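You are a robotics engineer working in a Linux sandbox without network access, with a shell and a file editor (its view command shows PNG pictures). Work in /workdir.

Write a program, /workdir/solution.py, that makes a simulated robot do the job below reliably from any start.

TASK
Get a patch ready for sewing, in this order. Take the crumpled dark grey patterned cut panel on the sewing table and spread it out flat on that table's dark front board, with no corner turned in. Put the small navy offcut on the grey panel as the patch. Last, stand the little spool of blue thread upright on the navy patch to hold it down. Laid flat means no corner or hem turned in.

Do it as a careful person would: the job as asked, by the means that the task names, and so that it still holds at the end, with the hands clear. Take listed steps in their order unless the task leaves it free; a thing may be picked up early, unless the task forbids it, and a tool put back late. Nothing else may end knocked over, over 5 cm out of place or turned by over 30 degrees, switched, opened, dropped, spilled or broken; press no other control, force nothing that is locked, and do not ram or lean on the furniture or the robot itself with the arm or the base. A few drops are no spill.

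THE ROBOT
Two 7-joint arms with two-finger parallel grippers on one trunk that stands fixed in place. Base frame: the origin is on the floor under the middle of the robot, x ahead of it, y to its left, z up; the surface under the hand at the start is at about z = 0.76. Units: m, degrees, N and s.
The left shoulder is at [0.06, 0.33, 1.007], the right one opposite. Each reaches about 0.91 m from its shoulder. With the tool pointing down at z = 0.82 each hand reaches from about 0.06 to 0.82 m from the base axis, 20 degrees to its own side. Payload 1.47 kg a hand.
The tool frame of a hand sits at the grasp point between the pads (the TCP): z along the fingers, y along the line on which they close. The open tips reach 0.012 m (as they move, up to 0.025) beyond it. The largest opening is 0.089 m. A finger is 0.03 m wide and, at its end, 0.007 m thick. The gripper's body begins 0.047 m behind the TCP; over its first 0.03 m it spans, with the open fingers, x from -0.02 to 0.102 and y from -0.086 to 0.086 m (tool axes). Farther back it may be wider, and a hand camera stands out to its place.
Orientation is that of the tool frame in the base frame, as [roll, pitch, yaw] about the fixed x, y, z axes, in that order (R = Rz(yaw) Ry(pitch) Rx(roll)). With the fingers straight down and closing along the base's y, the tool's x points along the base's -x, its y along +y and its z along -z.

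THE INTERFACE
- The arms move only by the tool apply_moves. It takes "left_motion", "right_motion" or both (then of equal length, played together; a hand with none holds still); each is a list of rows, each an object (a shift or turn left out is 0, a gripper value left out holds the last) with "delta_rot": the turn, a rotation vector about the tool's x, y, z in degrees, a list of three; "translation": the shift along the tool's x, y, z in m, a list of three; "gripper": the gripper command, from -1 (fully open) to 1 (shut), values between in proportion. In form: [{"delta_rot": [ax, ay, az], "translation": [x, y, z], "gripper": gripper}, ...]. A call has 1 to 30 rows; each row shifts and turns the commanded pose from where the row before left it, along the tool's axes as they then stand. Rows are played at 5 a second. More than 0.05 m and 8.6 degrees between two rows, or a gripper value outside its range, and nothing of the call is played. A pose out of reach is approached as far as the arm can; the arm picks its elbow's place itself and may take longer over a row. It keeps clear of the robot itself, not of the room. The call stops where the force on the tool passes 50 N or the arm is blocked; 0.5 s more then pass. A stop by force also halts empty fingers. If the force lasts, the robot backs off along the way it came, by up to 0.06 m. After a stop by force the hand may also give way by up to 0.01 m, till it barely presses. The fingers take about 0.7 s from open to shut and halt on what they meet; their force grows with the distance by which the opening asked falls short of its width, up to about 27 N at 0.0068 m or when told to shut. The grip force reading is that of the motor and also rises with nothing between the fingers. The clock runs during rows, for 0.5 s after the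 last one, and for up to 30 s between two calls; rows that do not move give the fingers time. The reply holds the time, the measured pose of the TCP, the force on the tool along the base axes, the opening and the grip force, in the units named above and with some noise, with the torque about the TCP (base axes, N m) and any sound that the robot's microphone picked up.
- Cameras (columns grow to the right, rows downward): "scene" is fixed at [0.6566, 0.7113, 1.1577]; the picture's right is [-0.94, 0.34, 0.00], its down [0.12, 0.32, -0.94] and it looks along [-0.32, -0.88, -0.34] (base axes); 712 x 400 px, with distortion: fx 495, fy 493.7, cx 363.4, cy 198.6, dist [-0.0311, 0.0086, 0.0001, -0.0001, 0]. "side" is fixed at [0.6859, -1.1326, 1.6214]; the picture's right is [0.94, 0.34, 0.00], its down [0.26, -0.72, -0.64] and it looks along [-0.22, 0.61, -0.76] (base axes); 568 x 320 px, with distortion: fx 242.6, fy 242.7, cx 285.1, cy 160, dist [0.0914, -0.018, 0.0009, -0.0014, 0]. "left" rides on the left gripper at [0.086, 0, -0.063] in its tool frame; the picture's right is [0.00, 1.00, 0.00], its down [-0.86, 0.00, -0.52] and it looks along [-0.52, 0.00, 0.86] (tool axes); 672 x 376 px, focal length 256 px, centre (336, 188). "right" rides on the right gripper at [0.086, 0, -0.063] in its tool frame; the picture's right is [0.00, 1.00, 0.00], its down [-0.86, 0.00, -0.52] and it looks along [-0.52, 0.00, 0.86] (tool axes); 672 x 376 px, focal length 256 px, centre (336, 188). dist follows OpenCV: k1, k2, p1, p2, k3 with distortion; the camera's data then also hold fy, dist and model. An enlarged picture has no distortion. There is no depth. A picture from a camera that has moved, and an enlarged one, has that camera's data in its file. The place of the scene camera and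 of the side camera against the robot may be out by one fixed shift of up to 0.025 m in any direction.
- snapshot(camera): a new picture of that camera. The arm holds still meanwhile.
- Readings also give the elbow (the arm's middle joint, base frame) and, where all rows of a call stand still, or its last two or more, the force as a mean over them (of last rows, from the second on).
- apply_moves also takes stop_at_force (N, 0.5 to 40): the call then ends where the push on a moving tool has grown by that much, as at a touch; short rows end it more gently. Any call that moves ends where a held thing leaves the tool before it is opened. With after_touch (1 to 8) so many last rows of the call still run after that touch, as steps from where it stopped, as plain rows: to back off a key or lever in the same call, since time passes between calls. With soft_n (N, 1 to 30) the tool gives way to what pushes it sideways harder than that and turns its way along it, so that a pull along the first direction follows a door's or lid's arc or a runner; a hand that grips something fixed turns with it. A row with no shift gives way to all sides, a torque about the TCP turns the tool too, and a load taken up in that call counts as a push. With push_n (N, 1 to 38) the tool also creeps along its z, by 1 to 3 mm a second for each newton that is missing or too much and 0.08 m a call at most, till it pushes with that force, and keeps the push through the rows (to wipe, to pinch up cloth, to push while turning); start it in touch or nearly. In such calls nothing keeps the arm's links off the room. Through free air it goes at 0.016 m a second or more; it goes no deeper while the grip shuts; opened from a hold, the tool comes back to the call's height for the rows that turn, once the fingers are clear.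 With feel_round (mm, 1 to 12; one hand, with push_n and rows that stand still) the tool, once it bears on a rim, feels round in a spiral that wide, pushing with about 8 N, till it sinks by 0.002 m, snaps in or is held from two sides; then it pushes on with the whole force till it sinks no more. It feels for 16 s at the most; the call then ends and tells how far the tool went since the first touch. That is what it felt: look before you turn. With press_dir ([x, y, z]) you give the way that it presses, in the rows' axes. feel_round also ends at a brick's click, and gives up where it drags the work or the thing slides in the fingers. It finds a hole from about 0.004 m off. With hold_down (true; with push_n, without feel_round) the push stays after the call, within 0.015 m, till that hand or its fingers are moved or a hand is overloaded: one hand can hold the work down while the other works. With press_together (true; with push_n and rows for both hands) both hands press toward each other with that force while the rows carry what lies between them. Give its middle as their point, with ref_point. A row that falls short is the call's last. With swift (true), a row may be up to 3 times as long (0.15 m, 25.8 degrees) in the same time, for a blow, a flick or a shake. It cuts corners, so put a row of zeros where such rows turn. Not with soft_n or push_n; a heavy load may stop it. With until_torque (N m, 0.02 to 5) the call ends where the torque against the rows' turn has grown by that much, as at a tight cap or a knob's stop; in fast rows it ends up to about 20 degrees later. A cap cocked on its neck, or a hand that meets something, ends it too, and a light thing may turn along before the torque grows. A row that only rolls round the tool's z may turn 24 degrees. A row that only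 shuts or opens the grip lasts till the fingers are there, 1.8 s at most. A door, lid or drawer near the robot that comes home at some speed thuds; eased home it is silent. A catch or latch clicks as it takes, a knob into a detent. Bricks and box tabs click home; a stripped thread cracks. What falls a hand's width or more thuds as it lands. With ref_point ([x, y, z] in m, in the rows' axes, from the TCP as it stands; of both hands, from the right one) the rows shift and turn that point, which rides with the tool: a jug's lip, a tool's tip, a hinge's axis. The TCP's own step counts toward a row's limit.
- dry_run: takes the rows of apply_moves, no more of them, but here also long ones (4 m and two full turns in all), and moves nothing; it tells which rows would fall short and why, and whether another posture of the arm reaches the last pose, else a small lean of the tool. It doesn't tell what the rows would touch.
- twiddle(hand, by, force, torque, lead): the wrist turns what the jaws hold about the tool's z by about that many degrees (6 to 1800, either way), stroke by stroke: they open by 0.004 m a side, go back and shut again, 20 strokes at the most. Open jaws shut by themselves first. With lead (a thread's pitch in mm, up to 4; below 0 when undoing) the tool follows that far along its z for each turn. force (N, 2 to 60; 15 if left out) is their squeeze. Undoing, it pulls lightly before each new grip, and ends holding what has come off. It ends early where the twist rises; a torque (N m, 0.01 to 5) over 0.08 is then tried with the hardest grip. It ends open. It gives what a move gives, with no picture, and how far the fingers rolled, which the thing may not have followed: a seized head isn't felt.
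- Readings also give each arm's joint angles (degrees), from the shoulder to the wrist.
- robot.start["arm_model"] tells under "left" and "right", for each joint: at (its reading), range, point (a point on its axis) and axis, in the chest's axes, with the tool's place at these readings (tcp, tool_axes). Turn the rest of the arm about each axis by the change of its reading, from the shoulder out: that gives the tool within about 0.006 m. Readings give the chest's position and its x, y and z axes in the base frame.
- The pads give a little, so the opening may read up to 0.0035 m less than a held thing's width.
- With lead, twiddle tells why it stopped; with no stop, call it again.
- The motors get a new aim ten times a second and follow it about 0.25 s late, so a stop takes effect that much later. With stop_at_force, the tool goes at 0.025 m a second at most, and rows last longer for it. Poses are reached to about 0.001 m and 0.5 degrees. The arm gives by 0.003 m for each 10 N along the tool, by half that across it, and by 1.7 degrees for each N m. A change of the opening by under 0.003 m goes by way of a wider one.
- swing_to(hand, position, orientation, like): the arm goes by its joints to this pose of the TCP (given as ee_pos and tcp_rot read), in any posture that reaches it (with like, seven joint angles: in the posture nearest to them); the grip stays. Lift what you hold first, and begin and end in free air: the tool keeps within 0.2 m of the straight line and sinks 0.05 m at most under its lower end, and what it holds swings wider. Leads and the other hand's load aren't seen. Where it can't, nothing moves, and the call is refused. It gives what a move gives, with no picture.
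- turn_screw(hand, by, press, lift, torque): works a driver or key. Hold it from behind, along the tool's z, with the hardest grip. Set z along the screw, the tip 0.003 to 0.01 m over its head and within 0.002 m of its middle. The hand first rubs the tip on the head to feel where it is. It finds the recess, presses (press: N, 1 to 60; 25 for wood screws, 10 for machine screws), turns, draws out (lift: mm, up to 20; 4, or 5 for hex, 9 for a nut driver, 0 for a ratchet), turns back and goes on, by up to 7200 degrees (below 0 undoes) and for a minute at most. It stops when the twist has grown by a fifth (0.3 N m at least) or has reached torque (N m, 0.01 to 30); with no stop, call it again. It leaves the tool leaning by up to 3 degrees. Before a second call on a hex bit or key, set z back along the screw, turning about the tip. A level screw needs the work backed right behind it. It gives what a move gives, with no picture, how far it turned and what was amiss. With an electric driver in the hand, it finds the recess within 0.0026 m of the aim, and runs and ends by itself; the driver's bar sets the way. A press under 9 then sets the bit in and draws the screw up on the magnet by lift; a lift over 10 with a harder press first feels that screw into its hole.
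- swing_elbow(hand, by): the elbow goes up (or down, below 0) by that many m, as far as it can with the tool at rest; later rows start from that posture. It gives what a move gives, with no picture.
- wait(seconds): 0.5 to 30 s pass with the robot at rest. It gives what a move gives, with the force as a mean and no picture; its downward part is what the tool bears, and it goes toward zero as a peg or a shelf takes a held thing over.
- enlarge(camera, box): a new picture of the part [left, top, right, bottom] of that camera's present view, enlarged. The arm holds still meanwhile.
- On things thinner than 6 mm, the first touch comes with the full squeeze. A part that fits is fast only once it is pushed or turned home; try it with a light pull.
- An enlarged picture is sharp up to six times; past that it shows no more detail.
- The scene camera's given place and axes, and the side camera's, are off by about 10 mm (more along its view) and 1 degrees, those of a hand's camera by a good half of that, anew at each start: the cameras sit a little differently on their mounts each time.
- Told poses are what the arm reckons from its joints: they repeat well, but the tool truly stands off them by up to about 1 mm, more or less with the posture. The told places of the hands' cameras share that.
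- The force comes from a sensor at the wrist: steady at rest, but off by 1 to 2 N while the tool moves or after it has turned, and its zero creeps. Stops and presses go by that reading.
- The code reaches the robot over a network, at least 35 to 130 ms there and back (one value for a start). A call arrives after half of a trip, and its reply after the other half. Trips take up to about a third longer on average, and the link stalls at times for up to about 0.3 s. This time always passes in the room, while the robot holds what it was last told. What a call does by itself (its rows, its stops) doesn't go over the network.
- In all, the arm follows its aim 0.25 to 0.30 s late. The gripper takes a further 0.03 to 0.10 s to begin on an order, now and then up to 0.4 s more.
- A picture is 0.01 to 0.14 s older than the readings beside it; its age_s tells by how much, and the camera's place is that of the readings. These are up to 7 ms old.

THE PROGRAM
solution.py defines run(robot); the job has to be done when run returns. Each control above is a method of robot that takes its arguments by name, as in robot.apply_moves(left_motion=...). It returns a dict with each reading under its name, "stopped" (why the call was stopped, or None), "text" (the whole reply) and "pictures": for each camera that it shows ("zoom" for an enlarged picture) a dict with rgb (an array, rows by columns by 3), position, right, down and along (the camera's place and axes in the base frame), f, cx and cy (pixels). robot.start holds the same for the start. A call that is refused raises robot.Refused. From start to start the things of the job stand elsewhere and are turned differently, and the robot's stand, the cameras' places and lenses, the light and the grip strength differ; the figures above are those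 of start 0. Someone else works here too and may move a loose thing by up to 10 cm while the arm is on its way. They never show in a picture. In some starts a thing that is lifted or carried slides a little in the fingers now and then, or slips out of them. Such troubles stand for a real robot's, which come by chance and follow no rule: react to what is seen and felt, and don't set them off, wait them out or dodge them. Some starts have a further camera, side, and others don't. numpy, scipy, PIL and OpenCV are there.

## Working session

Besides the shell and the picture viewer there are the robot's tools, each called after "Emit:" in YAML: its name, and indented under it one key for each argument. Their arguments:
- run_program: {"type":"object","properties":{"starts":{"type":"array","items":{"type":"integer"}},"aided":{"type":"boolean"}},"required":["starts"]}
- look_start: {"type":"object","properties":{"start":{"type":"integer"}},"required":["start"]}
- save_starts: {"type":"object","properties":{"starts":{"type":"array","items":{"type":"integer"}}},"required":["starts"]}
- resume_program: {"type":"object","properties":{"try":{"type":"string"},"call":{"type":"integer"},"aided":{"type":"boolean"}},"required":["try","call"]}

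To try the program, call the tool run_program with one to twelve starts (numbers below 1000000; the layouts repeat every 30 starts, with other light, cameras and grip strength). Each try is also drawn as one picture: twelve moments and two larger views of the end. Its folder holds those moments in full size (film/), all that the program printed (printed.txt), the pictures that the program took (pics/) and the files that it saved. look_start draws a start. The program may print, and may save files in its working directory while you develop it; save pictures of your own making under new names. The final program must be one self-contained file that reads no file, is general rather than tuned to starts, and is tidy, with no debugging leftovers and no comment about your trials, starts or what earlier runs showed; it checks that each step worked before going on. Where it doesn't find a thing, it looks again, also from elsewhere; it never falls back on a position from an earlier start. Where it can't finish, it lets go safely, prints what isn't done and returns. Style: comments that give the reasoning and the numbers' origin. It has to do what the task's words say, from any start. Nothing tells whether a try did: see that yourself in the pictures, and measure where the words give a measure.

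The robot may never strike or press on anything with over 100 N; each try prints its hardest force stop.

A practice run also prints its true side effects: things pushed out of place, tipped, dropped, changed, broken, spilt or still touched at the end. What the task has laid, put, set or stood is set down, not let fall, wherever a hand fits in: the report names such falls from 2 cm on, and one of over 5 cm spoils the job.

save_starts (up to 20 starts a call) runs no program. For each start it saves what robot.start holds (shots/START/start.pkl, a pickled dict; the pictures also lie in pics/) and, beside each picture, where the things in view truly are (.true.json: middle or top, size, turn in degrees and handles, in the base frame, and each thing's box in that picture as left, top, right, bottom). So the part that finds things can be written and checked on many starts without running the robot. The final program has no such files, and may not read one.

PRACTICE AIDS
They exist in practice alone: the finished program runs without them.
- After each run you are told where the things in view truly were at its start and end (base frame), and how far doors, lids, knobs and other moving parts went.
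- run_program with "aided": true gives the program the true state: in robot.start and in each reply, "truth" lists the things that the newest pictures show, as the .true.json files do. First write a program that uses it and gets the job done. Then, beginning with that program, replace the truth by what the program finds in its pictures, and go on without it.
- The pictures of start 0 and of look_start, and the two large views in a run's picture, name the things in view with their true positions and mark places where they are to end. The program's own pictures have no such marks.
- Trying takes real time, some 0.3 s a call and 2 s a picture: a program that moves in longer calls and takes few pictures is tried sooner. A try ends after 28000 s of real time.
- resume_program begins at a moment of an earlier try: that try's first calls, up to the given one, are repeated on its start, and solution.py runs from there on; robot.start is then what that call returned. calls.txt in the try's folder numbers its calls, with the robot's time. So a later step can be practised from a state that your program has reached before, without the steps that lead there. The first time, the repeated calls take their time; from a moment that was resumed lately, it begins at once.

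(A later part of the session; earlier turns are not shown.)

Emit:
run_program:
  starts: [4,16,18,29,13]
  aided: true

```text
start 4: the program ran to its end; ended at 707 s after 414 calls; force stops 0; side effects: none; picture: runs/014_start4/film.png
truly, at the start (base frame, m): grey cut panel middle [0.582, 0.281, 0.769], its own corners [[0.505, 0.332, 0.76], [0.5, 0.23, 0.76], [0.653, 0.234, 0.76], [0.665, 0.315, 0.761]], 59% lying open; dark front board top [0.355, -0.26, 0.76], turned -90.0 degrees; navy offcut middle [0.38, -0.142, 0.761], its own corners [[0.341, -0.114, 0.76], [0.349, -0.173, 0.761], [0.418, -0.171, 0.76], [0.41, -0.113, 0.767]], 100% lying open; thread spool middle [0.492, -0.312, 0.781], turned 175.0 degrees; left needle tension knob middle [0.608, -0.303, 1.031], turned to 90.0 degrees (shut 0.0, open 180.0); middle needle tension knob middle [0.608, -0.325, 0.979], turned to 90.0 degrees (shut 0.0, open 180.0); right needle tension knob middle [0.614, -0.345, 0.936], turned to 90.0 degrees (shut 0.0, open 180.0); spreader tension knob middle [0.613, -0.358, 0.889], turned to 90.0 degrees (shut 0.0, open 180.0); oil filler lid middle [0.686, -0.185, 1.058], turned to -0.0 degrees (shut 0.0, open 110.0); phone middle [0.605, -0.124, 0.818], turned 90.0 degrees; looper cover door middle [0.626, -0.246, 0.812], turned to -0.0 degrees (shut 0.0, open 80.0); looper tension knob middle [0.604, -0.365, 0.851], turned to 90.0 degrees (shut 0.0, open 180.0); folded steel cover middle [0.593, -0.228, 0.764], turned -90.0 degrees; thread spool middle [0.305, -0.381, 0.781], turned -90.0 degrees; needle bar middle [0.688, -0.052, 0.883], slid to 0.0 (shut 0.0, open 0.018); foot pressure knob middle [0.702, -0.049, 1.074], turned to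 90.0 degrees (shut 0.0, open 180.0)
truly, at the end (base frame, m): grey cut panel middle [0.315, 0.253, 0.761], its own corners [[0.215, 0.304, 0.76], [0.252, 0.164, 0.762], [0.412, 0.203, 0.763], [0.374, 0.343, 0.76]], 99% lying open; dark front board top [0.355, -0.26, 0.76], turned -90.0 degrees; navy offcut middle [0.376, -0.03, 0.762], its own corners [[0.335, -0.053, 0.76], [0.39, -0.071, 0.763], [0.416, -0.006, 0.76], [0.361, 0.008, 0.764]], 100% lying open; thread spool middle [0.492, -0.312, 0.781], turned 175.0 degrees; phone middle [0.605, -0.124, 0.818], turned 90.0 degrees; folded steel cover middle [0.593, -0.228, 0.764], turned -90.0 degrees; needle bar middle [0.688, -0.052, 0.883], slid to 0.0 (shut 0.0, open 0.018); presser foot middle [0.697, -0.052, 0.853], slid to -0.0 (shut 0.0, open 0.008); pair of shorts middle [0.64, 0.136, 0.773], its own corners (two of the hem, then the upper outer ends) [[0.461, 0.249, 0.762], [0.476, -0.005, 0.763], [0.81, 0.072, 0.792], [0.812, 0.224, 0.778]], the middle of its top edge [0.807, 0.146, 0.768], 68% lying open; looper cover door middle [0.626, -0.246, 0.812], turned to -0.0 degrees (shut 0.0, open 80.0); large thread cone middle [0.687, 0.452, 1.004], turned -90.0 degrees; thread spool middle [0.305, -0.381, 0.781], turned -90.0 degrees; red cut panel middle [0.621, 0.546, 0.77], its own corners [[0.538, 0.59, 0.76], [0.552, 0.422, 0.76], [0.689, 0.512, 0.796], [0.701, 0.645, 0.76]], 54% lying open; phone connector middle [0.553, 0.351, 0.763], turned -89.0 degrees; presser foot lever middle [0.762, -0.03, 0.904], turned to -0.0 degrees (shut 0.0, open 70.0); foot pressure knob middle [0.702, -0.049, 1.074], turned to 90.0 degrees (shut 0.0, open 180.0)
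truly, parts that move: left needle tension knob turns from 0 (shut) to 180 (open) degrees: 90 at the start, 90 to 90 on the way, 90 at the end; middle needle tension knob turns from 0 (shut) to 180 (open) degrees: 90 at the start, 90 to 90 on the way, 90 at the end; right needle tension knob turns from 0 (shut) to 180 (open) degrees: 90 at the start, 90 to 90 on the way, 90 at the end; spreader tension knob turns from 0 (shut) to 180 (open) degrees: 90 at the start, 90 to 90 on the way, 90 at the end; oil filler lid turns from 0 (shut) to 110 (open) degrees: -0 at the start, -0 to -0 on the way, -0 at the end; looper cover door turns from 0 (shut) to 80 (open) degrees: -0 at the start, -0 to -0 on the way, -0 at the end; looper tension knob turns from 0 (shut) to 180 (open) degrees: 90 at the start, 90 to 90 on the way, 90 at the end; needle bar slides from 0 (shut) to 18 (open) mm: 0 at the start, 0 to 0 on the way, 0 at the end

start 16: the program ran to its end; ended at 565 s after 336 calls; force stops 0; side effects: none; picture: runs/014_start16/film.png
truly, at the start (base frame, m): grey cut panel middle [0.582, 0.131, 0.769], its own corners [[0.505, 0.182, 0.76], [0.5, 0.08, 0.76], [0.653, 0.084, 0.76], [0.665, 0.165, 0.761]], 59% lying open; dark front board top [0.355, -0.41, 0.76], turned -90.0 degrees; navy offcut middle [0.38, -0.292, 0.761], its own corners [[0.341, -0.264, 0.76], [0.349, -0.323, 0.761], [0.418, -0.321, 0.76], [0.41, -0.263, 0.767]], 100% lying open; thread spool middle [0.362, -0.595, 0.781], turned -123.0 degrees; left needle tension knob middle [0.608, -0.453, 1.031], turned to 90.0 degrees (shut 0.0, open 180.0); middle needle tension knob middle [0.608, -0.475, 0.979], turned to 90.0 degrees (shut 0.0, open 180.0); foot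 pressure knob middle [0.702, -0.199, 1.074], turned to 90.0 degrees (shut 0.0, open 180.0); right needle tension knob middle [0.614, -0.495, 0.936], turned to 90.0 degrees (shut 0.0, open 180.0); thread spool middle [0.305, -0.509, 0.781], turned -90.0 degrees; spreader tension knob middle [0.613, -0.508, 0.889], turned to 90.0 degrees (shut 0.0, open 180.0); oil filler lid middle [0.686, -0.335, 1.058], turned to -0.0 degrees (shut 0.0, open 110.0); needle bar middle [0.688, -0.202, 0.883], slid to 0.0 (shut 0.0, open 0.018); pair of shorts middle [0.64, -0.014, 0.773], its own corners (two of the hem, then the upper outer ends) [[0.463, 0.1, 0.762], [0.475, -0.155, 0.763], [0.81, -0.078, 0.792], [0.812, 0.074, 0.778]], the middle of its top edge [0.807, -0.004, 0.768], 67% lying open; looper tension knob middle [0.604, -0.515, 0.851], turned to 90.0 degrees (shut 0.0, open 180.0); presser foot middle [0.697, -0.202, 0.853], slid to -0.0 (shut 0.0, open 0.008); presser foot lever middle [0.762, -0.18, 0.904], turned to -0.0 degrees (shut 0.0, open 70.0)
truly, at the end (base frame, m): grey cut panel middle [0.344, 0.074, 0.761], its own corners [[0.245, 0.128, 0.76], [0.279, -0.013, 0.762], [0.44, 0.021, 0.763], [0.407, 0.162, 0.76]], 100% lying open; dark front board top [0.355, -0.41, 0.76], turned -90.0 degrees; navy offcut middle [0.361, -0.146, 0.761], its own corners [[0.317, -0.131, 0.762], [0.339, -0.184, 0.761], [0.405, -0.161, 0.76], [0.382, -0.109, 0.76]], 100% lying open; thread spool middle [0.362, -0.595, 0.781], turned -123.0 degrees; phone middle [0.605, -0.274, 0.818], turned 90.0 degrees; pair of shorts middle [0.64, -0.014, 0.773], its own corners (two of the hem, then the upper outer ends) [[0.461, 0.098, 0.762], [0.475, -0.155, 0.763], [0.81, -0.078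, 0.792], [0.812, 0.074, 0.778]], the middle of its top edge [0.807, -0.004, 0.768], 68% lying open; needle bar middle [0.688, -0.202, 0.883], slid to 0.0 (shut 0.0, open 0.018); presser foot middle [0.697, -0.202, 0.853], slid to -0.0 (shut 0.0, open 0.008); folded steel cover middle [0.593, -0.378, 0.764], turned -90.0 degrees; large thread cone middle [0.687, 0.302, 1.004], turned -90.0 degrees; looper cover door middle [0.626, -0.396, 0.812], turned to -0.0 degrees (shut 0.0, open 80.0); red cut panel middle [0.621, 0.396, 0.77], its own corners [[0.538, 0.44, 0.76], [0.552, 0.272, 0.76], [0.689, 0.362, 0.796], [0.701, 0.495, 0.76]], 54% lying open; thread spool middle [0.305, -0.509, 0.781], turned -90.0 degrees; phone connector middle [0.553, 0.201, 0.763], turned -89.0 degrees; small printed cut panel middle [0.685, 0.059, 0.767], its own corners [[0.605, 0.129, 0.763], [0.602, 0.006, 0.76], [0.755, 0.014, 0.761], [0.759, 0.136, 0.774]], 64% lying open; foot pressure knob middle [0.702, -0.199, 1.074], turned to 90.0 degrees (shut 0.0, open 180.0)
truly, parts that move: left needle tension knob turns from 0 (shut) to 180 (open) degrees: 90 at the start, 90 to 90 on the way, 90 at the end; middle needle tension knob turns from 0 (shut) to 180 (open) degrees: 90 at the start, 90 to 90 on the way, 90 at the end; foot pressure knob turns from 0 (shut) to 180 (open) degrees: 90 at the start, 90 to 90 on the way, 90 at the end; right needle tension knob turns from 0 (shut) to 180 (open) degrees: 90 at the start, 90 to 90 on the way, 90 at the end; spreader tension knob turns from 0 (shut) to 180 (open) degrees: 90 at the start, 90 to 90 on the way, 90 at the end; oil filler lid turns from 0 (shut) to 110 (open) degrees: -0 at the start, -0 to -0 on the way, -0 at the end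; needle bar slides from 0 (shut) to 18 (open) mm: 0 at the start, 0 to 0 on the way, 0 at the end; looper tension knob turns from 0 (shut) to 180 (open) degrees: 90 at the start, 90 to 90 on the way, 90 at the end

start 18: the program ran to its end; ended at 556 s after 345 calls; force stops 0; side effects: none; picture: runs/014_start18/film.png
truly, at the start (base frame, m): grey cut panel middle [0.632, 0.131, 0.769], its own corners [[0.555, 0.182, 0.76], [0.55, 0.08, 0.76], [0.703, 0.084, 0.76], [0.715, 0.165, 0.761]], 59% lying open; dark front board top [0.405, -0.41, 0.76], turned -90.0 degrees; navy offcut middle [0.43, -0.292, 0.761], its own corners [[0.391, -0.264, 0.76], [0.399, -0.323, 0.761], [0.468, -0.321, 0.76], [0.46, -0.263, 0.767]], 100% lying open; thread spool middle [0.499, -0.366, 0.781], turned -53.0 degrees; thread spool middle [0.355, -0.395, 0.781], turned -90.0 degrees; pair of shorts middle [0.69, -0.014, 0.773], its own corners (two of the hem, then the upper outer ends) [[0.513, 0.1, 0.762], [0.525, -0.155, 0.763], [0.86, -0.078, 0.792], [0.862, 0.074, 0.778]], the middle of its top edge [0.857, -0.004, 0.768], 67% lying open; foot pressure knob middle [0.752, -0.199, 1.074], turned to 90.0 degrees (shut 0.0, open 180.0); left needle tension knob middle [0.658, -0.453, 1.031], turned to 90.0 degrees (shut 0.0, open 180.0); phone connector middle [0.603, 0.201, 0.763], turned -90.0 degrees; needle bar middle [0.738, -0.202, 0.883], slid to 0.0 (shut 0.0, open 0.018); small printed cut panel middle [0.735, 0.057, 0.768], its own corners [[0.666, 0.111, 0.791], [0.652, 0.006, 0.76], [0.805, 0.014, 0.761], [0.806, 0.137, 0.773]], 60% lying open; middle needle tension knob middle [0.658, -0.475, 0.979], turned to 90.0 degrees (shut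 0.0, open 180.0); presser foot middle [0.747, -0.202, 0.853], slid to -0.0 (shut 0.0, open 0.008); oil filler lid middle [0.736, -0.335, 1.058], turned to -0.0 degrees (shut 0.0, open 110.0); large thread cone middle [0.737, 0.302, 1.004], turned -90.0 degrees; phone middle [0.655, -0.274, 0.818], turned 90.0 degrees
truly, at the end (base frame, m): grey cut panel middle [0.396, 0.029, 0.761], its own corners [[0.298, 0.084, 0.763], [0.33, -0.058, 0.762], [0.492, -0.025, 0.763], [0.46, 0.116, 0.76]], 100% lying open; dark front board top [0.405, -0.41, 0.76], turned -90.0 degrees; navy offcut middle [0.41, -0.143, 0.761], its own corners [[0.365, -0.13, 0.761], [0.39, -0.183, 0.76], [0.455, -0.156, 0.76], [0.43, -0.104, 0.76]], 100% lying open; thread spool middle [0.499, -0.366, 0.781], turned -53.0 degrees; thread spool middle [0.355, -0.395, 0.781], turned -90.0 degrees; phone middle [0.655, -0.274, 0.818], turned 90.0 degrees; pair of shorts middle [0.69, -0.014, 0.773], its own corners (two of the hem, then the upper outer ends) [[0.511, 0.099, 0.762], [0.525, -0.155, 0.763], [0.86, -0.078, 0.792], [0.862, 0.074, 0.778]], the middle of its top edge [0.857, -0.004, 0.768], 68% lying open; needle bar middle [0.738, -0.202, 0.883], slid to 0.0 (shut 0.0, open 0.018); presser foot middle [0.747, -0.202, 0.853], slid to -0.0 (shut 0.0, open 0.008); folded steel cover middle [0.643, -0.378, 0.764], turned -90.0 degrees; looper cover door middle [0.676, -0.396, 0.812], turned to -0.0 degrees (shut 0.0, open 80.0); small printed cut panel middle [0.735, 0.059, 0.767], its own corners [[0.655, 0.129, 0.763], [0.652, 0.006, 0.76], [0.805, 0.014, 0.761], [0.808, 0.136, 0.774]], 64% lying open; narrow printed cut panel middle [0.781, -0.041, 0.77], its own corners [[0.703, 0.032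, 0.769], [0.73, -0.112, 0.785], [0.855, -0.089, 0.791], [0.832, 0.017, 0.783]], 57% lying open; presser foot lever middle [0.812, -0.18, 0.904], turned to -0.0 degrees (shut 0.0, open 70.0); foot pressure knob middle [0.752, -0.199, 1.074], turned to 90.0 degrees (shut 0.0, open 180.0); phone connector middle [0.603, 0.201, 0.763], turned -89.0 degrees
truly, parts that move: foot pressure knob turns from 0 (shut) to 180 (open) degrees: 90 at the start, 90 to 90 on the way, 90 at the end; left needle tension knob turns from 0 (shut) to 180 (open) degrees: 90 at the start, 90 to 90 on the way, 90 at the end; needle bar slides from 0 (shut) to 18 (open) mm: 0 at the start, 0 to 0 on the way, 0 at the end; middle needle tension knob turns from 0 (shut) to 180 (open) degrees: 90 at the start, 90 to 90 on the way, 90 at the end; presser foot slides from 0 (shut) to 8 (open) mm: -0 at the start, -0 to -0 on the way, -0 at the end; oil filler lid turns from 0 (shut) to 110 (open) degrees: -0 at the start, -0 to -0 on the way, -0 at the end; right needle tension knob turns from 0 (shut) to 180 (open) degrees: 90 at the start, 90 to 90 on the way, 90 at the end; presser foot lever turns from 0 (shut) to 70 (open) degrees: -0 at the start, -0 to -0 on the way, -0 at the end

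start 29: the program ran to its end; ended at 693 s after 427 calls; force stops 0; side effects: none; picture: runs/014_start29/film.png
truly, at the start (base frame, m): grey cut panel middle [0.632, 0.181, 0.769], its own corners [[0.555, 0.232, 0.76], [0.55, 0.13, 0.76], [0.703, 0.134, 0.76], [0.715, 0.215, 0.761]], 59% lying open; dark front board top [0.405, -0.36, 0.76], turned -90.0 degrees; navy offcut middle [0.43, -0.242, 0.761], its own corners [[0.391, -0.214, 0.76], [0.399, -0.273, 0.761], [0.468, -0.271, 0.76], [0.46, -0.213, 0.767]], 100% lying open; thread spool middle [0.275, -0.271, 0.781], turned -150.0 degrees; left needle tension knob middle [0.658, -0.403, 1.031], turned to 90.0 degrees (shut 0.0, open 180.0); phone connector middle [0.603, 0.251, 0.763], turned -90.0 degrees; middle needle tension knob middle [0.658, -0.425, 0.979], turned to 90.0 degrees (shut 0.0, open 180.0); oil filler lid middle [0.736, -0.285, 1.058], turned to -0.0 degrees (shut 0.0, open 110.0); pair of shorts middle [0.69, 0.036, 0.773], its own corners (two of the hem, then the upper outer ends) [[0.513, 0.15, 0.762], [0.526, -0.105, 0.763], [0.86, -0.028, 0.792], [0.862, 0.124, 0.778]], the middle of its top edge [0.857, 0.046, 0.768], 67% lying open; phone middle [0.655, -0.224, 0.818], turned 90.0 degrees; right needle tension knob middle [0.664, -0.445, 0.936], turned to 90.0 degrees (shut 0.0, open 180.0); small printed cut panel middle [0.735, 0.107, 0.768], its own corners [[0.666, 0.161, 0.791], [0.652, 0.056, 0.76], [0.805, 0.064, 0.761], [0.806, 0.187, 0.773]], 60% lying open; large thread cone middle [0.737, 0.352, 1.004], turned -90.0 degrees; thread spool middle [0.355, -0.48, 0.781], turned -90.0 degrees; spreader tension knob middle [0.663, -0.458, 0.889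], turned to 90.0 degrees (shut 0.0, open 180.0); needle bar middle [0.738, -0.152, 0.883], slid to 0.0 (shut 0.0, open 0.018)
truly, at the end (base frame, m): grey cut panel middle [0.376, 0.147, 0.761], its own corners [[0.286, 0.214, 0.76], [0.299, 0.069, 0.763], [0.463, 0.081, 0.763], [0.45, 0.224, 0.76]], 100% lying open; dark front board top [0.405, -0.36, 0.76], turned -90.0 degrees; navy offcut middle [0.414, -0.102, 0.761], its own corners [[0.367, -0.093, 0.761], [0.4, -0.143, 0.762], [0.461, -0.11, 0.761], [0.429, -0.061, 0.764]], 100% lying open; thread spool middle [0.275, -0.271, 0.781], turned -150.0 degrees; phone middle [0.655, -0.224, 0.818], turned 90.0 degrees; pair of shorts middle [0.69, 0.036, 0.773], its own corners (two of the hem, then the upper outer ends) [[0.512, 0.149, 0.762], [0.526, -0.105, 0.763], [0.86, -0.028, 0.792], [0.862, 0.124, 0.778]], the middle of its top edge [0.857, 0.046, 0.768], 68% lying open; presser foot middle [0.747, -0.152, 0.853], slid to -0.0 (shut 0.0, open 0.008); folded steel cover middle [0.643, -0.328, 0.764], turned -90.0 degrees; looper cover door middle [0.676, -0.346, 0.812], turned to -0.0 degrees (shut 0.0, open 80.0); thread spool middle [0.355, -0.48, 0.781], turned -90.0 degrees; small printed cut panel middle [0.735, 0.109, 0.767], its own corners [[0.655, 0.179, 0.763], [0.652, 0.056, 0.76], [0.805, 0.064, 0.761], [0.808, 0.186, 0.774]], 64% lying open; large thread cone middle [0.737, 0.352, 1.004], turned -90.0 degrees; phone connector middle [0.603, 0.251, 0.763], turned -89.0 degrees; red cut panel middle [0.671, 0.446, 0.77], its own corners [[0.588, 0.49, 0.76], [0.602, 0.322, 0.76], [0.739, 0.411, 0.796], [0.751, 0.545, 0.76]], 54% lying open; oil filler lid middle [0.736, -0.285, 1.058], turned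 to -0.0 degrees (shut 0.0, open 110.0); middle needle tension knob middle [0.658, -0.425, 0.979], turned to 90.0 degrees (shut 0.0, open 180.0)
truly, parts that move: left needle tension knob turns from 0 (shut) to 180 (open) degrees: 90 at the start, 90 to 90 on the way, 90 at the end; middle needle tension knob turns from 0 (shut) to 180 (open) degrees: 90 at the start, 90 to 90 on the way, 90 at the end; oil filler lid turns from 0 (shut) to 110 (open) degrees: -0 at the start, -0 to -0 on the way, -0 at the end; right needle tension knob turns from 0 (shut) to 180 (open) degrees: 90 at the start, 90 to 90 on the way, 90 at the end; spreader tension knob turns from 0 (shut) to 180 (open) degrees: 90 at the start, 90 to 90 on the way, 90 at the end; needle bar slides from 0 (shut) to 18 (open) mm: 0 at the start, 0 to 0 on the way, 0 at the end; looper tension knob turns from 0 (shut) to 180 (open) degrees: 90 at the start, 90 to 90 on the way, 90 at the end; looper cover door turns from 0 (shut) to 80 (open) degrees: -0 at the start, -0 to -0 on the way, -0 at the end

start 13: the program ran to its end; ended at 613 s after 370 calls; force stops 0; side effects: none; picture: runs/014_start13/film.png
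truly, at the start (base frame, m): grey cut panel middle [0.632, 0.181, 0.769], its own corners [[0.555, 0.232, 0.76], [0.55, 0.13, 0.76], [0.703, 0.134, 0.76], [0.715, 0.215, 0.761]], 59% lying open; dark front board top [0.405, -0.36, 0.76], turned -90.0 degrees; navy offcut middle [0.43, -0.242, 0.761], its own corners [[0.391, -0.214, 0.76], [0.399, -0.273, 0.761], [0.468, -0.271, 0.76], [0.46, -0.213, 0.767]], 100% lying open; thread spool middle [0.484, -0.375, 0.781], turned 67.0 degrees; thread spool middle [0.355, -0.342, 0.781], turned -90.0 degrees; left needle tension knob middle [0.658, -0.403, 1.031], turned to 90.0 degrees (shut 0.0, open 180.0); middle needle tension knob middle [0.658, -0.425, 0.979], turned to 90.0 degrees (shut 0.0, open 180.0); oil filler lid middle [0.736, -0.285, 1.058], turned to -0.0 degrees (shut 0.0, open 110.0); right needle tension knob middle [0.664, -0.445, 0.936], turned to 90.0 degrees (shut 0.0, open 180.0); phone middle [0.655, -0.224, 0.818], turned 90.0 degrees; spreader tension knob middle [0.663, -0.458, 0.889], turned to 90.0 degrees (shut 0.0, open 180.0); looper cover door middle [0.676, -0.346, 0.812], turned to -0.0 degrees (shut 0.0, open 80.0); needle bar middle [0.738, -0.152, 0.883], slid to 0.0 (shut 0.0, open 0.018); looper tension knob middle [0.654, -0.466, 0.851], turned to 90.0 degrees (shut 0.0, open 180.0); folded steel cover middle [0.643, -0.328, 0.764], turned -90.0 degrees; presser foot middle [0.747, -0.152, 0.853], slid to -0.0 (shut 0.0, open 0.008)
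truly, at the end (base frame, m): grey cut panel middle [0.389, 0.132, 0.761], its own corners [[0.295, 0.195, 0.76], [0.315, 0.05, 0.762], [0.479, 0.069, 0.763], [0.461, 0.212, 0.76]], 100% lying open; dark front board top [0.405, -0.36, 0.76], turned -90.0 degrees; navy offcut middle [0.411, -0.097, 0.761], its own corners [[0.365, -0.089, 0.761], [0.396, -0.138, 0.762], [0.457, -0.106, 0.76], [0.426, -0.056, 0.762]], 100% lying open; thread spool middle [0.484, -0.375, 0.781], turned 67.0 degrees; thread spool middle [0.355, -0.342, 0.781], turned -90.0 degrees; phone middle [0.655, -0.224, 0.818], turned 90.0 degrees; pair of shorts middle [0.69, 0.036, 0.773], its own corners (two of the hem, then the upper outer ends) [[0.512, 0.15, 0.762], [0.526, -0.105, 0.763], [0.86, -0.028, 0.792], [0.862, 0.124, 0.778]], the middle of its top edge [0.857, 0.046, 0.768], 68% lying open; folded steel cover middle [0.643, -0.328, 0.764], turned -90.0 degrees; looper cover door middle [0.676, -0.346, 0.812], turned to -0.0 degrees (shut 0.0, open 80.0); small printed cut panel middle [0.735, 0.109, 0.767], its own corners [[0.655, 0.179, 0.763], [0.652, 0.056, 0.76], [0.805, 0.064, 0.761], [0.808, 0.186, 0.774]], 64% lying open; large thread cone middle [0.737, 0.352, 1.004], turned -90.0 degrees; phone connector middle [0.603, 0.251, 0.763], turned -89.0 degrees; red cut panel middle [0.671, 0.446, 0.77], its own corners [[0.588, 0.49, 0.76], [0.602, 0.322, 0.76], [0.739, 0.411, 0.796], [0.751, 0.545, 0.76]], 54% lying open; oil filler lid middle [0.736, -0.285, 1.058], turned to -0.0 degrees (shut 0.0, open 110.0); middle needle tension knob middle [0.658, -0.425, 0.979], turned to 90.0 degrees (shut 0.0, open 180.0); left needle tension knob middle [0.658, -0.403, 1.031], turned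 to 90.0 degrees (shut 0.0, open 180.0)
truly, parts that move: left needle tension knob turns from 0 (shut) to 180 (open) degrees: 90 at the start, 90 to 90 on the way, 90 at the end; middle needle tension knob turns from 0 (shut) to 180 (open) degrees: 90 at the start, 90 to 90 on the way, 90 at the end; oil filler lid turns from 0 (shut) to 110 (open) degrees: -0 at the start, -0 to -0 on the way, -0 at the end; right needle tension knob turns from 0 (shut) to 180 (open) degrees: 90 at the start, 90 to 90 on the way, 90 at the end; spreader tension knob turns from 0 (shut) to 180 (open) degrees: 90 at the start, 90 to 90 on the way, 90 at the end; looper cover door turns from 0 (shut) to 80 (open) degrees: -0 at the start, -0 to -0 on the way, -0 at the end; needle bar slides from 0 (shut) to 18 (open) mm: 0 at the start, 0 to 0 on the way, 0 at the end; looper tension knob turns from 0 (shut) to 180 (open) degrees: 90 at the start, 90 to 90 on the way, 90 at the end
```

```bash
cd /workdir; for d in runs/014_*; do echo $d; grep -v again $d/res.txt | sed -E 's/0\.([0-9])/.\1/g; s/ +/ /g; s/share //; s/True //; s/\. / /g' | cut -c1-120; done
```

```text
runs/014_start13
start #45 .98 gap 2.8 box [58 72.] true 1.0 top .767 30,0 -28,1 -29,0 29,7 P 1.0
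 hang 13,-1 -5,-38 -16,-34 9,-5 .002 17.3
TO C #60 1.03 gap 2.7 box [62 71.] true 1.0 top .764 31,3 -27,4 -29,1 29,2 P 1.0
 hang 0,-36 -12,-3 -8,-2 7,-37 .0024 3.7
BACK edge #75 .99 gap 2.8 box [59 72.] true 1.0 top .763 31,0 -28,1 -29,0 29,1 P 1.0
 hang 9,-5 -18,-4 -10,-5 14,-5 .0027 23.2
TO W44 #92 .86 gap 4.1 box [50 74.] true .84 top .768 26,3 -23,6 -23,1 25,2 P 1.0
 p-stretch #99 .96 gap 2.7 box [56 75.] true .97 top .767 27,2 -24,6 -27,1 29,1 P 1.0
 hang 6,-34 -11,-3 -8,-2 13,-33 .002 23.1
BACK edge #114 .98 gap 2.8 box [58 72.] true 1.0 top .764 29,0 -27,3 -27,0 29,1 P 1.0
 hang 12,-5 -14,-4 -14,-2 12,-1 .0036 7.0
TO W40 #131 1.01 gap 4.5 box [58 76.] true 1.0 top .766 30,3 -27,1 -27,1 27,2 P 1.0
 hang 5,-34 -12,-5 -8,0 11,-34 .002 23.2
BACK edge #146 .98 gap 3.1 box [58 73.] true 1.0 top .764 29,0 -28,2 -27,0 30,1 P 1.0
 hang 9,-2 -7,-36 -5,-35 8,-5 .002 9.2
TO C #165 1.00 gap 2.3 box [59 73.] true 1.0 top .77 30,2 -24,2 -28,1 29,1 P 1.0
BACK drop #179 .80 gap 2.8 box [49 76.] true .83 top .775 29,1 -22,0 -20,1 18,0 P 1.0
 hang 7,10 -20,-21 -14,-28 14,5 .002 23.2
 edge+ #194 .99 gap 3.1 box [59 72.] true 1.0 top .765 30,0 -28,0 -28,0 30,0 P 1.0
 hang 17,2 -12,-5 -8,-6 8,-6 .0027 22.4
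TO W44 #211 .99 gap 3.8 box [58 72.] true 1.0 top .766 29,2 -25,4 -27,2 29,2 P 1.0
BACK drop #223 .95 gap 2.9 box [55 72.] true 1.0 top .766 28,3 -27,0 -26,0 29,1 P 1.0
 hang 5,-6 -7,-6 -2,-8 7,-9 .0024 5.8
TO W40 #240 1.00 gap 3.3 box [58 74.] true 1.0 top .766 28,2 -26,2 -26,2 30,2 P 1.0
 hang 6,-35 -9,-6 -6,-2 12,-36 .002 8.9
BACK edge #255 .99 gap 3.6 box [58 72.] true 1.0 top .764 30,0 -27,1 -28,0 30,1 P 1.0
 hang 11,-3 -2,-36 1,-35 11,-3 .002 22.8
TO C #274 1.03 gap 3.8 box [60 75.] true 1.0 top .765 29,2 -29,2 -26,2 31,2 P 1.0
BACK drop #288 .78 gap 4.1 box [44 80.] true .79 top .775 23,0 -21,1 -10,0 23,0 P 1.0
 stretch #295 .88 gap 3.3 box [53 73.] true .93 top .766 27,2 -27,0 -17,0 25,1 P 1.0
 stroke+ #303 .98 gap 4.4 box [57 74.] true 1.0 top .765 29,1 -26,1 -28,0 28,1 P 1.0
 hang 4,-7 -10,-5 -1,-6 6,-6 .002 23.1
TO W44 #320 1.01 gap 3.8 box [58 74.] true 1.0 top .766 29,2 -27,2 -27,2 29,2 P 1.0
BACK drop #334 .97 gap 3.9 box [57 73.] true 1.0 top .766 27,0 -28,2 -26,0 31,1 P 1.0
 hang 14,7 -14,-6 -5,-5 11,-13 .0032 4.8
TO W40 #351 .98 gap 4.6 box [58 72.] true 1.0 top .767 26,4 -25,2 -27,2 29,3 P 1.0
 hang 5,-34 -12,-4 -7,-2 6,-36 .0024 2.9
BACK edge #366 .99 gap 3.8 box [59 71.] true 1.0 top .764 28,1 -29,2 -27,0 31,2 P 1.0
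runs/014_start16
start #45 .99 gap 2.8 box [58 72.] true 1.0 top .767 27,0 -31,1 -28,0 29,7 P .99
 hang 10,0 -8,-37 -19,-33 7,-6 .0021 2.2
TO C #60 1.05 gap 3.1 box [61 73.] true 1.0 top .764 30,4 -29,2 -30,1 28,2 P 1.0
 hang 6,-34 -13,-3 -9,-3 8,-36 .0021 28.1
BACK edge #75 .99 gap 2.9 box [59 72.] true 1.0 top .763 29,0 -29,1 -30,0 28,1 P .99
 hang 11,0 -16,-1 -14,-3 17,-6 .0028 27.9
TO W44 #92 .95 gap 3.9 box [58 73.] true .95 top .77 30,3 -27,2 -27,1 25,3 P 1.0
 hang 12,-32 -12,-4 -9,-1 7,-36 .0021 27.6
BACK edge #107 .98 gap 3.2 box [58 72.] true 1.0 top .764 28,0 -29,1 -29,0 28,0 P 1.0
 hang 12,-8 -12,-13 -14,-1 9,-5 .0032 5.7
TO W40 #124 1.05 gap 3.9 box [60 76.] true 1.0 top .767 30,3 -29,4 -30,7 27,3 P 1.0
 hang 17,-32 -8,13 -10,2 11,-36 .0021 18.4
BACK edge #139 1.00 gap 3.6 box [59 72.] true 1.0 top .764 30,1 -28,0 -29,0 27,1 P 1.0
 hang 8,-1 -3,-35 0,-35 10,-5 .0021 6.8
TO C #158 .98 gap 3.6 box [59 73.] true 1.0 top .77 26,5 -25,2 -29,2 28,2 P 1.0
BACK drop #172 .96 gap 3.1 box [57 73.] true 1.0 top .768 29,2 -29,1 -28,0 26,0 P 1.0
 hang 10,-5 -14,0 -6,-6 15,-5 .0035 3.7
TO W44 #189 1.01 gap 3.4 box [58 74.] true 1.0 top .766 28,5 -29,2 -28,2 27,4 P 1.0
BACK drop #203 .95 gap 3.0 box [56 73.] true 1.0 top .768 29,4 -28,1 -28,0 26,1 P 1.0
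 hang 12,-6 -10,-1 -4,-7 6,-7 .0024 5.7
TO W40 #220 1.00 gap 2.8 box [58 74.] true 1.0 top .766 28,3 -27,2 -28,2 26,3 P 1.0
BACK drop #234 .95 gap 3.3 box [56 75.] true 1.0 top .768 28,1 -28,1 -27,1 26,2 P 1.0
 hang 7,-3 -8,-35 -4,-35 10,-5 .0021 27.7
TO C #253 1.04 gap 3.9 box [59 76.] true 1.0 top .766 28,3 -28,2 -29,2 28,3 P 1.0
 hang 14,-31 -7,12 -8,0 10,-35 .0021 1.4
BACK edge #268 .99 gap 3.4 box [58 73.] true 1.0 top .765 29,1 -28,1 -29,0 28,1 P 1.0
 hang 6,-5 -9,-5 -9,-3 15,-5 .0028 28.4
TO W44 #285 .98 gap 3.9 box [58 74.] true .99 top .768 27,2 -24,2 -31,1 26,3 P 1.0
 hang 11,-33 -9,12 -9,-5 5,-35 .0021 21.3
BACK edge #300 .98 gap 3.8 box [58 73.] true 1.0 top .765 28,1 -28,0 -29,0 28,0 P 1.0
 hang 11,-7 -18,-13 -15,-2 14,-6 .0032 4.9
TO W40 #317 1.03 gap 4.1 box [59 75.] true 1.0 top .766 28,3 -29,3 -29,4 27,2 P 1.0
 hang 16,-32 -7,13 -7,0 10,-35 .0021 27.5
BACK edge #332 .98 gap 3.4 box [57 73.] true 1.0 top .765 27,2 -29,1 -28,0 28,0 P 1.0
runs/014_start18
start #45 .96 gap 2.2 box [57 72.] true 1.0 top .767 26,0 -32,1 -29,0 28,7 P 1.0
 hang 9,-5 -12,-7 -5,-5 9,-6 .002 28.0
TO W44 #58 1.01 gap 2.4 box [59 79.] true .98 top .773 30,2 -28,4 -28,2 23,2 P 1.0
BACK drop #72 .99 gap 3.6 box [57 74.] true 1.0 top .766 27,0 -29,3 -29,1 26,4 P 1.0
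 hang 12,-8 -12,-11 -4,-13 12,-10 .002 27.6
TO W40 #89 1.06 gap 3.0 box [61 74.] true 1.0 top .764 28,3 -29,4 -29,3 28,4 P 1.0
 hang 7,-35 -12,-2 -7,-1 11,-36 .002 17.9
BACK edge #104 1.00 gap 4.1 box [59 72.] true 1.0 top .763 28,1 -30,3 -30,0 28,3 P 1.0
 hang 9,-3 -1,-36 4,-35 12,-3 .002 12.0
TO C #123 1.02 gap 3.2 box [59 73.] true 1.0 top .766 28,1 -29,3 -30,1 28,2 P 1.0
 hang 5,-34 -11,-3 -9,-2 8,-35 .002 1.7
BACK edge #138 .99 gap 3.7 box [59 72.] true 1.0 top .763 28,0 -29,1 -30,0 28,1 P 1.0
 hang 13,-2 -8,-12 -3,-14 8,-5 .002 27.3
TO W44 #155 1.02 gap 3.3 box [60 74.] true 1.0 top .767 29,2 -29,4 -28,1 15,1 P 1.0
 hang 3,-36 -10,-3 -8,-1 -3,-32 .002 1.2
BACK edge #170 .99 gap 4.1 box [59 72.] true 1.0 top .764 28,1 -31,2 -31,0 27,0 P 1.0
 hang 7,-4 -20,-12 -12,-1 7,-6 .0024 6.9
TO W40 #187 1.01 gap 4.5 box [61 75.] true 1.0 top .771 25,2 -33,6 -22,2 22,1 P 1.0
BACK drop #201 .88 gap 4.7 box [56 77.] true .86 top .775 29,0 -28,1 -23,1 13,0 P 1.0
 stroke+ #210 .97 gap 2.9 box [58 72.] true 1.0 top .767 29,2 -30,1 -28,0 26,2 P 1.0
 hang 9,-4 -4,-37 0,-35 9,-6 .002 28.1
TO C #229 1.02 gap 3.1 box [59 74.] true 1.0 top .765 27,2 -29,3 -29,2 28,2 P 1.0
 hang 7,-35 -9,-3 -7,-1 4,-35 .002 27.6
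BACK edge #244 .98 gap 3.3 box [58 72.] true 1.0 top .763 27,0 -30,2 -30,0 27,0 P 1.0
 hang 10,2 -16,3 -14,1 7,0 .0024 28.0
TO W44 #261 1.02 gap 3.6 box [59 75.] true 1.0 top .766 28,2 -29,4 -29,6 27,2 P 1.0
 hang 2,-34 -12,-6 -8,1 2,-34 .002 25.7
BACK edge #276 .97 gap 3.2 box [58 71.] true 1.0 top .764 28,0 -29,2 -30,1 27,0 P 1.0
 hang 6,-4 -18,-15 -15,-4 7,-4 .0024 7.7
TO W40 #293 1.01 gap 4.7 box [60 75.] true 1.0 top .772 28,2 -30,5 -24,3 25,2 P 1.0
BACK drop #307 .95 gap 2.7 box [56 74.] true 1.0 top .767 24,0 -31,2 -26,1 27,0 P 1.0
 hang 9,-2 -5,-35 -5,-34 5,-6 .002 11.1
TO C #326 1.01 gap 3.1 box [59 74.] true 1.0 top .766 28,2 -29,2 -29,2 27,1 P 1.0
 hang 16,-30 -9,-1 -7,-5 1,-36 .002 21.0
BACK edge #341 .98 gap 3.4 box [58 73.] true 1.0 top .764 27,1 -30,0 -28,0 29,0 P 1.0
runs/014_start29
start #45 .97 gap 2.3 box [57 72.] true 1.0 top .767 30,0 -28,1 -29,0 28,7 P 1.0
 hang 10,-4 -6,-6 -6,-7 5,-9 .0021 27.9
TO W44 #58 .98 gap 5.3 box [58 74.] true .96 top .772 30,2 -28,3 -24,2 27,2 P 1.0
 p-stretch #65 .99 gap 4.6 box [58 75.] true .96 top .773 28,2 -30,3 -23,1 28,2 P 1.0
 hang 35,-18 -11,9 -12,6 15,-35 .0021 24.4
BACK edge #80 .97 gap 3.5 box [59 71.] true 1.0 top .765 30,0 -28,3 -29,0 29,2 P 1.0
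 hang 5,-12 -10,-13 -9,-14 10,-13 .0025 11.3
TO W40 #98 1.05 gap 4.2 box [61 74.] true 1.0 top .766 30,2 -27,4 -29,2 27,5 P 1.0
 hang -3,-37 -13,-5 -8,0 8,-35 .0021 27.4
BACK edge #113 .99 gap 3.6 box [59 71.] true 1.0 top .764 30,1 -28,1 -30,0 28,4 P 1.0
 hang 6,-5 -3,-37 -13,-33 8,12 .0021 8.4
TO C #132 1.04 gap 4.5 box [60 74.] true 1.0 top .766 29,2 -29,4 -28,3 29,4 P 1.0
BACK drop #146 .52 gap 4.6 box [29 85.] true .54 top .787 13,0 -9,0 -15,0 15,0 P 1.0
 stretch #153 .96 gap 3.4 box [60 70.] true 1.0 top .766 30,0 -27,2 -30,1 29,2 P 1.0
 hang 6,-8 -4,-3 -5,-6 10,-6 .0021 28.3
TO W44 #170 .65 gap 5.5 box [40 84.] true .63 top .781 18,2 5,1 -22,1 18,1 P .99
 p-stretch #177 .79 gap 4.6 box [51 80.] true .78 top .778 23,3 4,1 -27,1 23,1 P .99
 hang 23,0 -6,-3 -8,-5 34,-18 .0021 27.8
BACK edge #192 .91 gap 3.5 box [58 72.] true .98 top .77 19,2 -31,0 -21,1 35,2 P 1.0
 hang 13,5 -28,-16 -32,2 13,-8 .0021 28.5
 edge+ #208 .95 gap 3.6 box [59 68.] true 1.0 top .766 -32,4 27,2 29,1 -28,3 P 1.0
 hang -13,-11 15,-5 3,-5 -4,-14 .0025 3.5
TO W40 #225 .98 gap 4.5 box [65 71.] true .97 top .773 -33,6 26,6 28,3 -17,1 P 1.0
 hang -8,1 31,-22 25,-23 -10,-1 .0021 28.7
BACK edge #240 .98 gap 2.7 box [60 69.] true 1.0 top .765 -32,3 25,5 29,3 -28,2 P .99
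 hang -22,-29 8,14 6,-2 -9,-36 .0021 28.5
TO C #259 1.03 gap 5.0 box [62 71.] true 1.0 top .766 -31,3 27,1 30,2 -27,3 P 1.0
 p-stretch #266 1.03 gap 5.0 box [62 72.] true 1.0 top .766 -31,4 26,1 31,2 -26,3 P 1.0
BACK drop #280 .98 gap 4.0 box [58 74.] true 1.0 top .767 21,2 -34,1 -18,3 33,6 P 1.0
 hang 3,5 -12,-9 -11,5 15,-10 .0021 28.0
TO W44 #297 1.04 gap 4.6 box [63 72.] true 1.0 top .765 23,3 -33,3 -22,1 34,5 P 1.0
BACK drop #311 .56 gap 5.5 box [32 85.] true .59 top .785 16,2 -16,0 -12,1 16,0 P 1.0
 hang 13,-10 -9,-13 -9,-9 7,-13 .0021 27.9
 edge+ #328 .91 gap 4.1 box [53 78.] true .92 top .771 26,4 -27,2 -24,3 26,5 P 1.0
 hang 11,-16 -6,-10 -9,9 23,-31 .0025 11.5
 edge- #343 .96 gap 4.0 box [58 72.] true 1.0 top .766 25,1 -32,4 -25,1 31,5 P 1.0
 hang 4,16 -12,-4 -7,0 14,-8 .0029 2.6
TO W40 #360 1.01 gap 4.8 box [60 75.] true 1.0 top .768 22,6 -34,3 -23,1 30,6 P 1.0
BACK drop #374 .71 gap 5.1 box [47 83.] true .7 top .782 26,2 -24,0 -13,3 15,0 P 1.0
 stretch #381 .90 gap 4.0 box [54 78.] true .92 top .773 25,4 -28,2 -21,0 25,4 P 1.0
 stroke+ #389 .98 gap 3.6 box [59 74.] true 1.0 top .766 29,3 -28,2 -27,1 27,4 P 1.0
 hang 7,-2 -20,-32 -33,-14 11,7 .0021 28.5
TO C #408 1.05 gap 2.7 box [61 75.] true 1.0 top .767 27,3 -30,3 -26,3 30,5 P 1.0
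 hang 15,-30 -13,-1 -7,-1 15,-35 .0021 28.2
BACK edge #423 1.00 gap 3.5 box [59 73.] true 1.0 top .765 28,1 -30,2 -27,1 30,4 P 1.0
runs/014_start4
start #45 .95 gap 2.1 box [56 71.] true 1.0 top .767 29,0 -29,1 -29,0 28,7 P 1.0
 hang 6,-7 -4,-7 -4,-7 5,-7 .002 28.2
TO W44 #58 .94 gap 2.6 box [56 74.] true .96 top .771 24,2 -27,1 -27,1 29,4 P 1.0
BACK drop #72 .97 gap 3.5 box [57 73.] true 1.0 top .767 28,0 -26,4 -28,2 29,3 P 1.0
 hang 9,-5 -5,-7 0,-9 8,-9 .002 27.7
TO W40 #89 1.00 gap 3.4 box [58 75.] true 1.0 top .768 28,2 -27,3 -28,2 29,3 P 1.0
BACK drop #103 .97 gap 2.8 box [57 74.] true 1.0 top .767 28,1 -26,4 -28,0 28,3 P 1.0
 hang 11,0 -3,-36 5,-36 12,-6 .002 19.0
TO C #122 1.01 gap 3.2 box [59 73.] true 1.0 top .765 30,2 -29,5 -28,2 30,2 P 1.0
BACK drop #136 .69 gap 4.7 box [39 78.] true .71 top .778 16,1 -19,1 -19,0 12,0 P 1.0
 stroke+ #144 .84 gap 3.3 box [50 70.] true .93 top .771 20,0 -23,4 -24,1 19,0 P 1.0
 stroke- #152 .98 gap 3.1 box [58 73.] true 1.0 top .764 29,0 -28,3 -28,0 29,0 P 1.0
 hang 9,-8 -6,-7 -2,-8 3,-8 .0024 2.7
TO W44 #169 1.01 gap 4.5 box [59 74.] true 1.0 top .768 29,4 -28,4 -28,3 21,1 P 1.0
 hang 10,-35 -8,13 -8,-1 7,-34 .002 19.6
BACK edge #184 .99 gap 3.7 box [58 72.] true 1.0 top .764 30,1 -29,0 -28,0 29,0 P 1.0
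 hang 7,-14 -12,-12 -3,-14 5,-14 .002 28.3
TO W40 #203 .52 gap 5.7 box [34 84.] true .46 top .785 15,1 -21,1 -5,2 14,4 P 1.0
 p-stretch #210 .61 gap 4.9 box [40 82.] true .59 top .783 23,3 -18,1 -16,4 1,1 P 1.0
 hang 10,-11 -7,-4 -14,4 0,-4 .0024 28.0
BACK edge #225 .71 gap 4.1 box [44 79.] true .76 top .775 23,0 -21,0 -21,0 12,0 P 1.0
 stroke+ #234 .81 gap 3.9 box [51 77.] true .85 top .774 30,1 -23,2 -23,1 13,0 P 1.0
 stroke- #242 .97 gap 3.6 box [58 74.] true 1.0 top .767 29,1 -28,3 -27,4 26,0 P 1.0
 hang 7,-4 -20,-32 -15,-25 15,-13 .002 23.4
TO C #262 1.01 gap 5.2 box [61 72.] true 1.0 top .767 -31,2 26,7 28,4 -28,1 P 1.0
 p-stretch #269 1.03 gap 3.9 box [62 73.] true 1.0 top .766 -30,2 29,5 28,4 -28,2 P 1.0
 hang -9,0 7,-37 13,-32 -5,8 .002 19.3
BACK edge #284 .95 gap 3.4 box [57 71.] true 1.0 top .766 -30,0 28,4 27,4 -27,1 P 1.0
 hang -10,-1 12,2 14,9 -9,9 .0027 28.0
TO W44 #301 .98 gap 4.2 box [58 73.] true 1.0 top .767 -30,3 26,3 28,2 -27,2 P 1.0
BACK drop #315 .88 gap 2.5 box [55 70.] true .97 top .768 -27,1 25,1 27,4 -27,5 P 1.0
 hang -3,-35 11,0 6,1 -6,-36 .002 5.4
 edge+ #330 .93 gap 3.6 box [57 70.] true 1.0 top .77 -31,0 27,2 28,0 -28,8 P 1.0
 hang -8,-13 11,-6 4,-1 -10,-11 .002 27.9
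TO W40 #347 1.00 gap 4.2 box [63 72.] true 1.0 top .77 -31,4 28,2 29,3 -28,7 P 1.0
 hang -8,-2 12,-35 26,-24 -8,10 .002 11.2
BACK edge #362 .94 gap 3.1 box [58 70.] true 1.0 top .766 -31,0 28,2 28,0 -27,1 P 1.0
 hang -10,-35 8,-5 8,3 -6,-37 .002 6.6
TO C #381 1.01 gap 2.6 box [63 71.] true 1.0 top .766 -31,1 28,2 29,2 -26,2 P 1.0
BACK drop #395 .76 gap 4.2 box [46 83.] true .76 top .78 -17,2 20,0 20,0 -27,1 P .99
 stretch #402 .90 gap 4.1 box [52 80.] true .89 top .776 -26,6 25,0 26,0 -27,2 P .99
 stroke+ #410 .94 gap 3.1 box [58 71.] true 1.0 top .768 -31,0 26,3 28,0 -28,4 P .99
```

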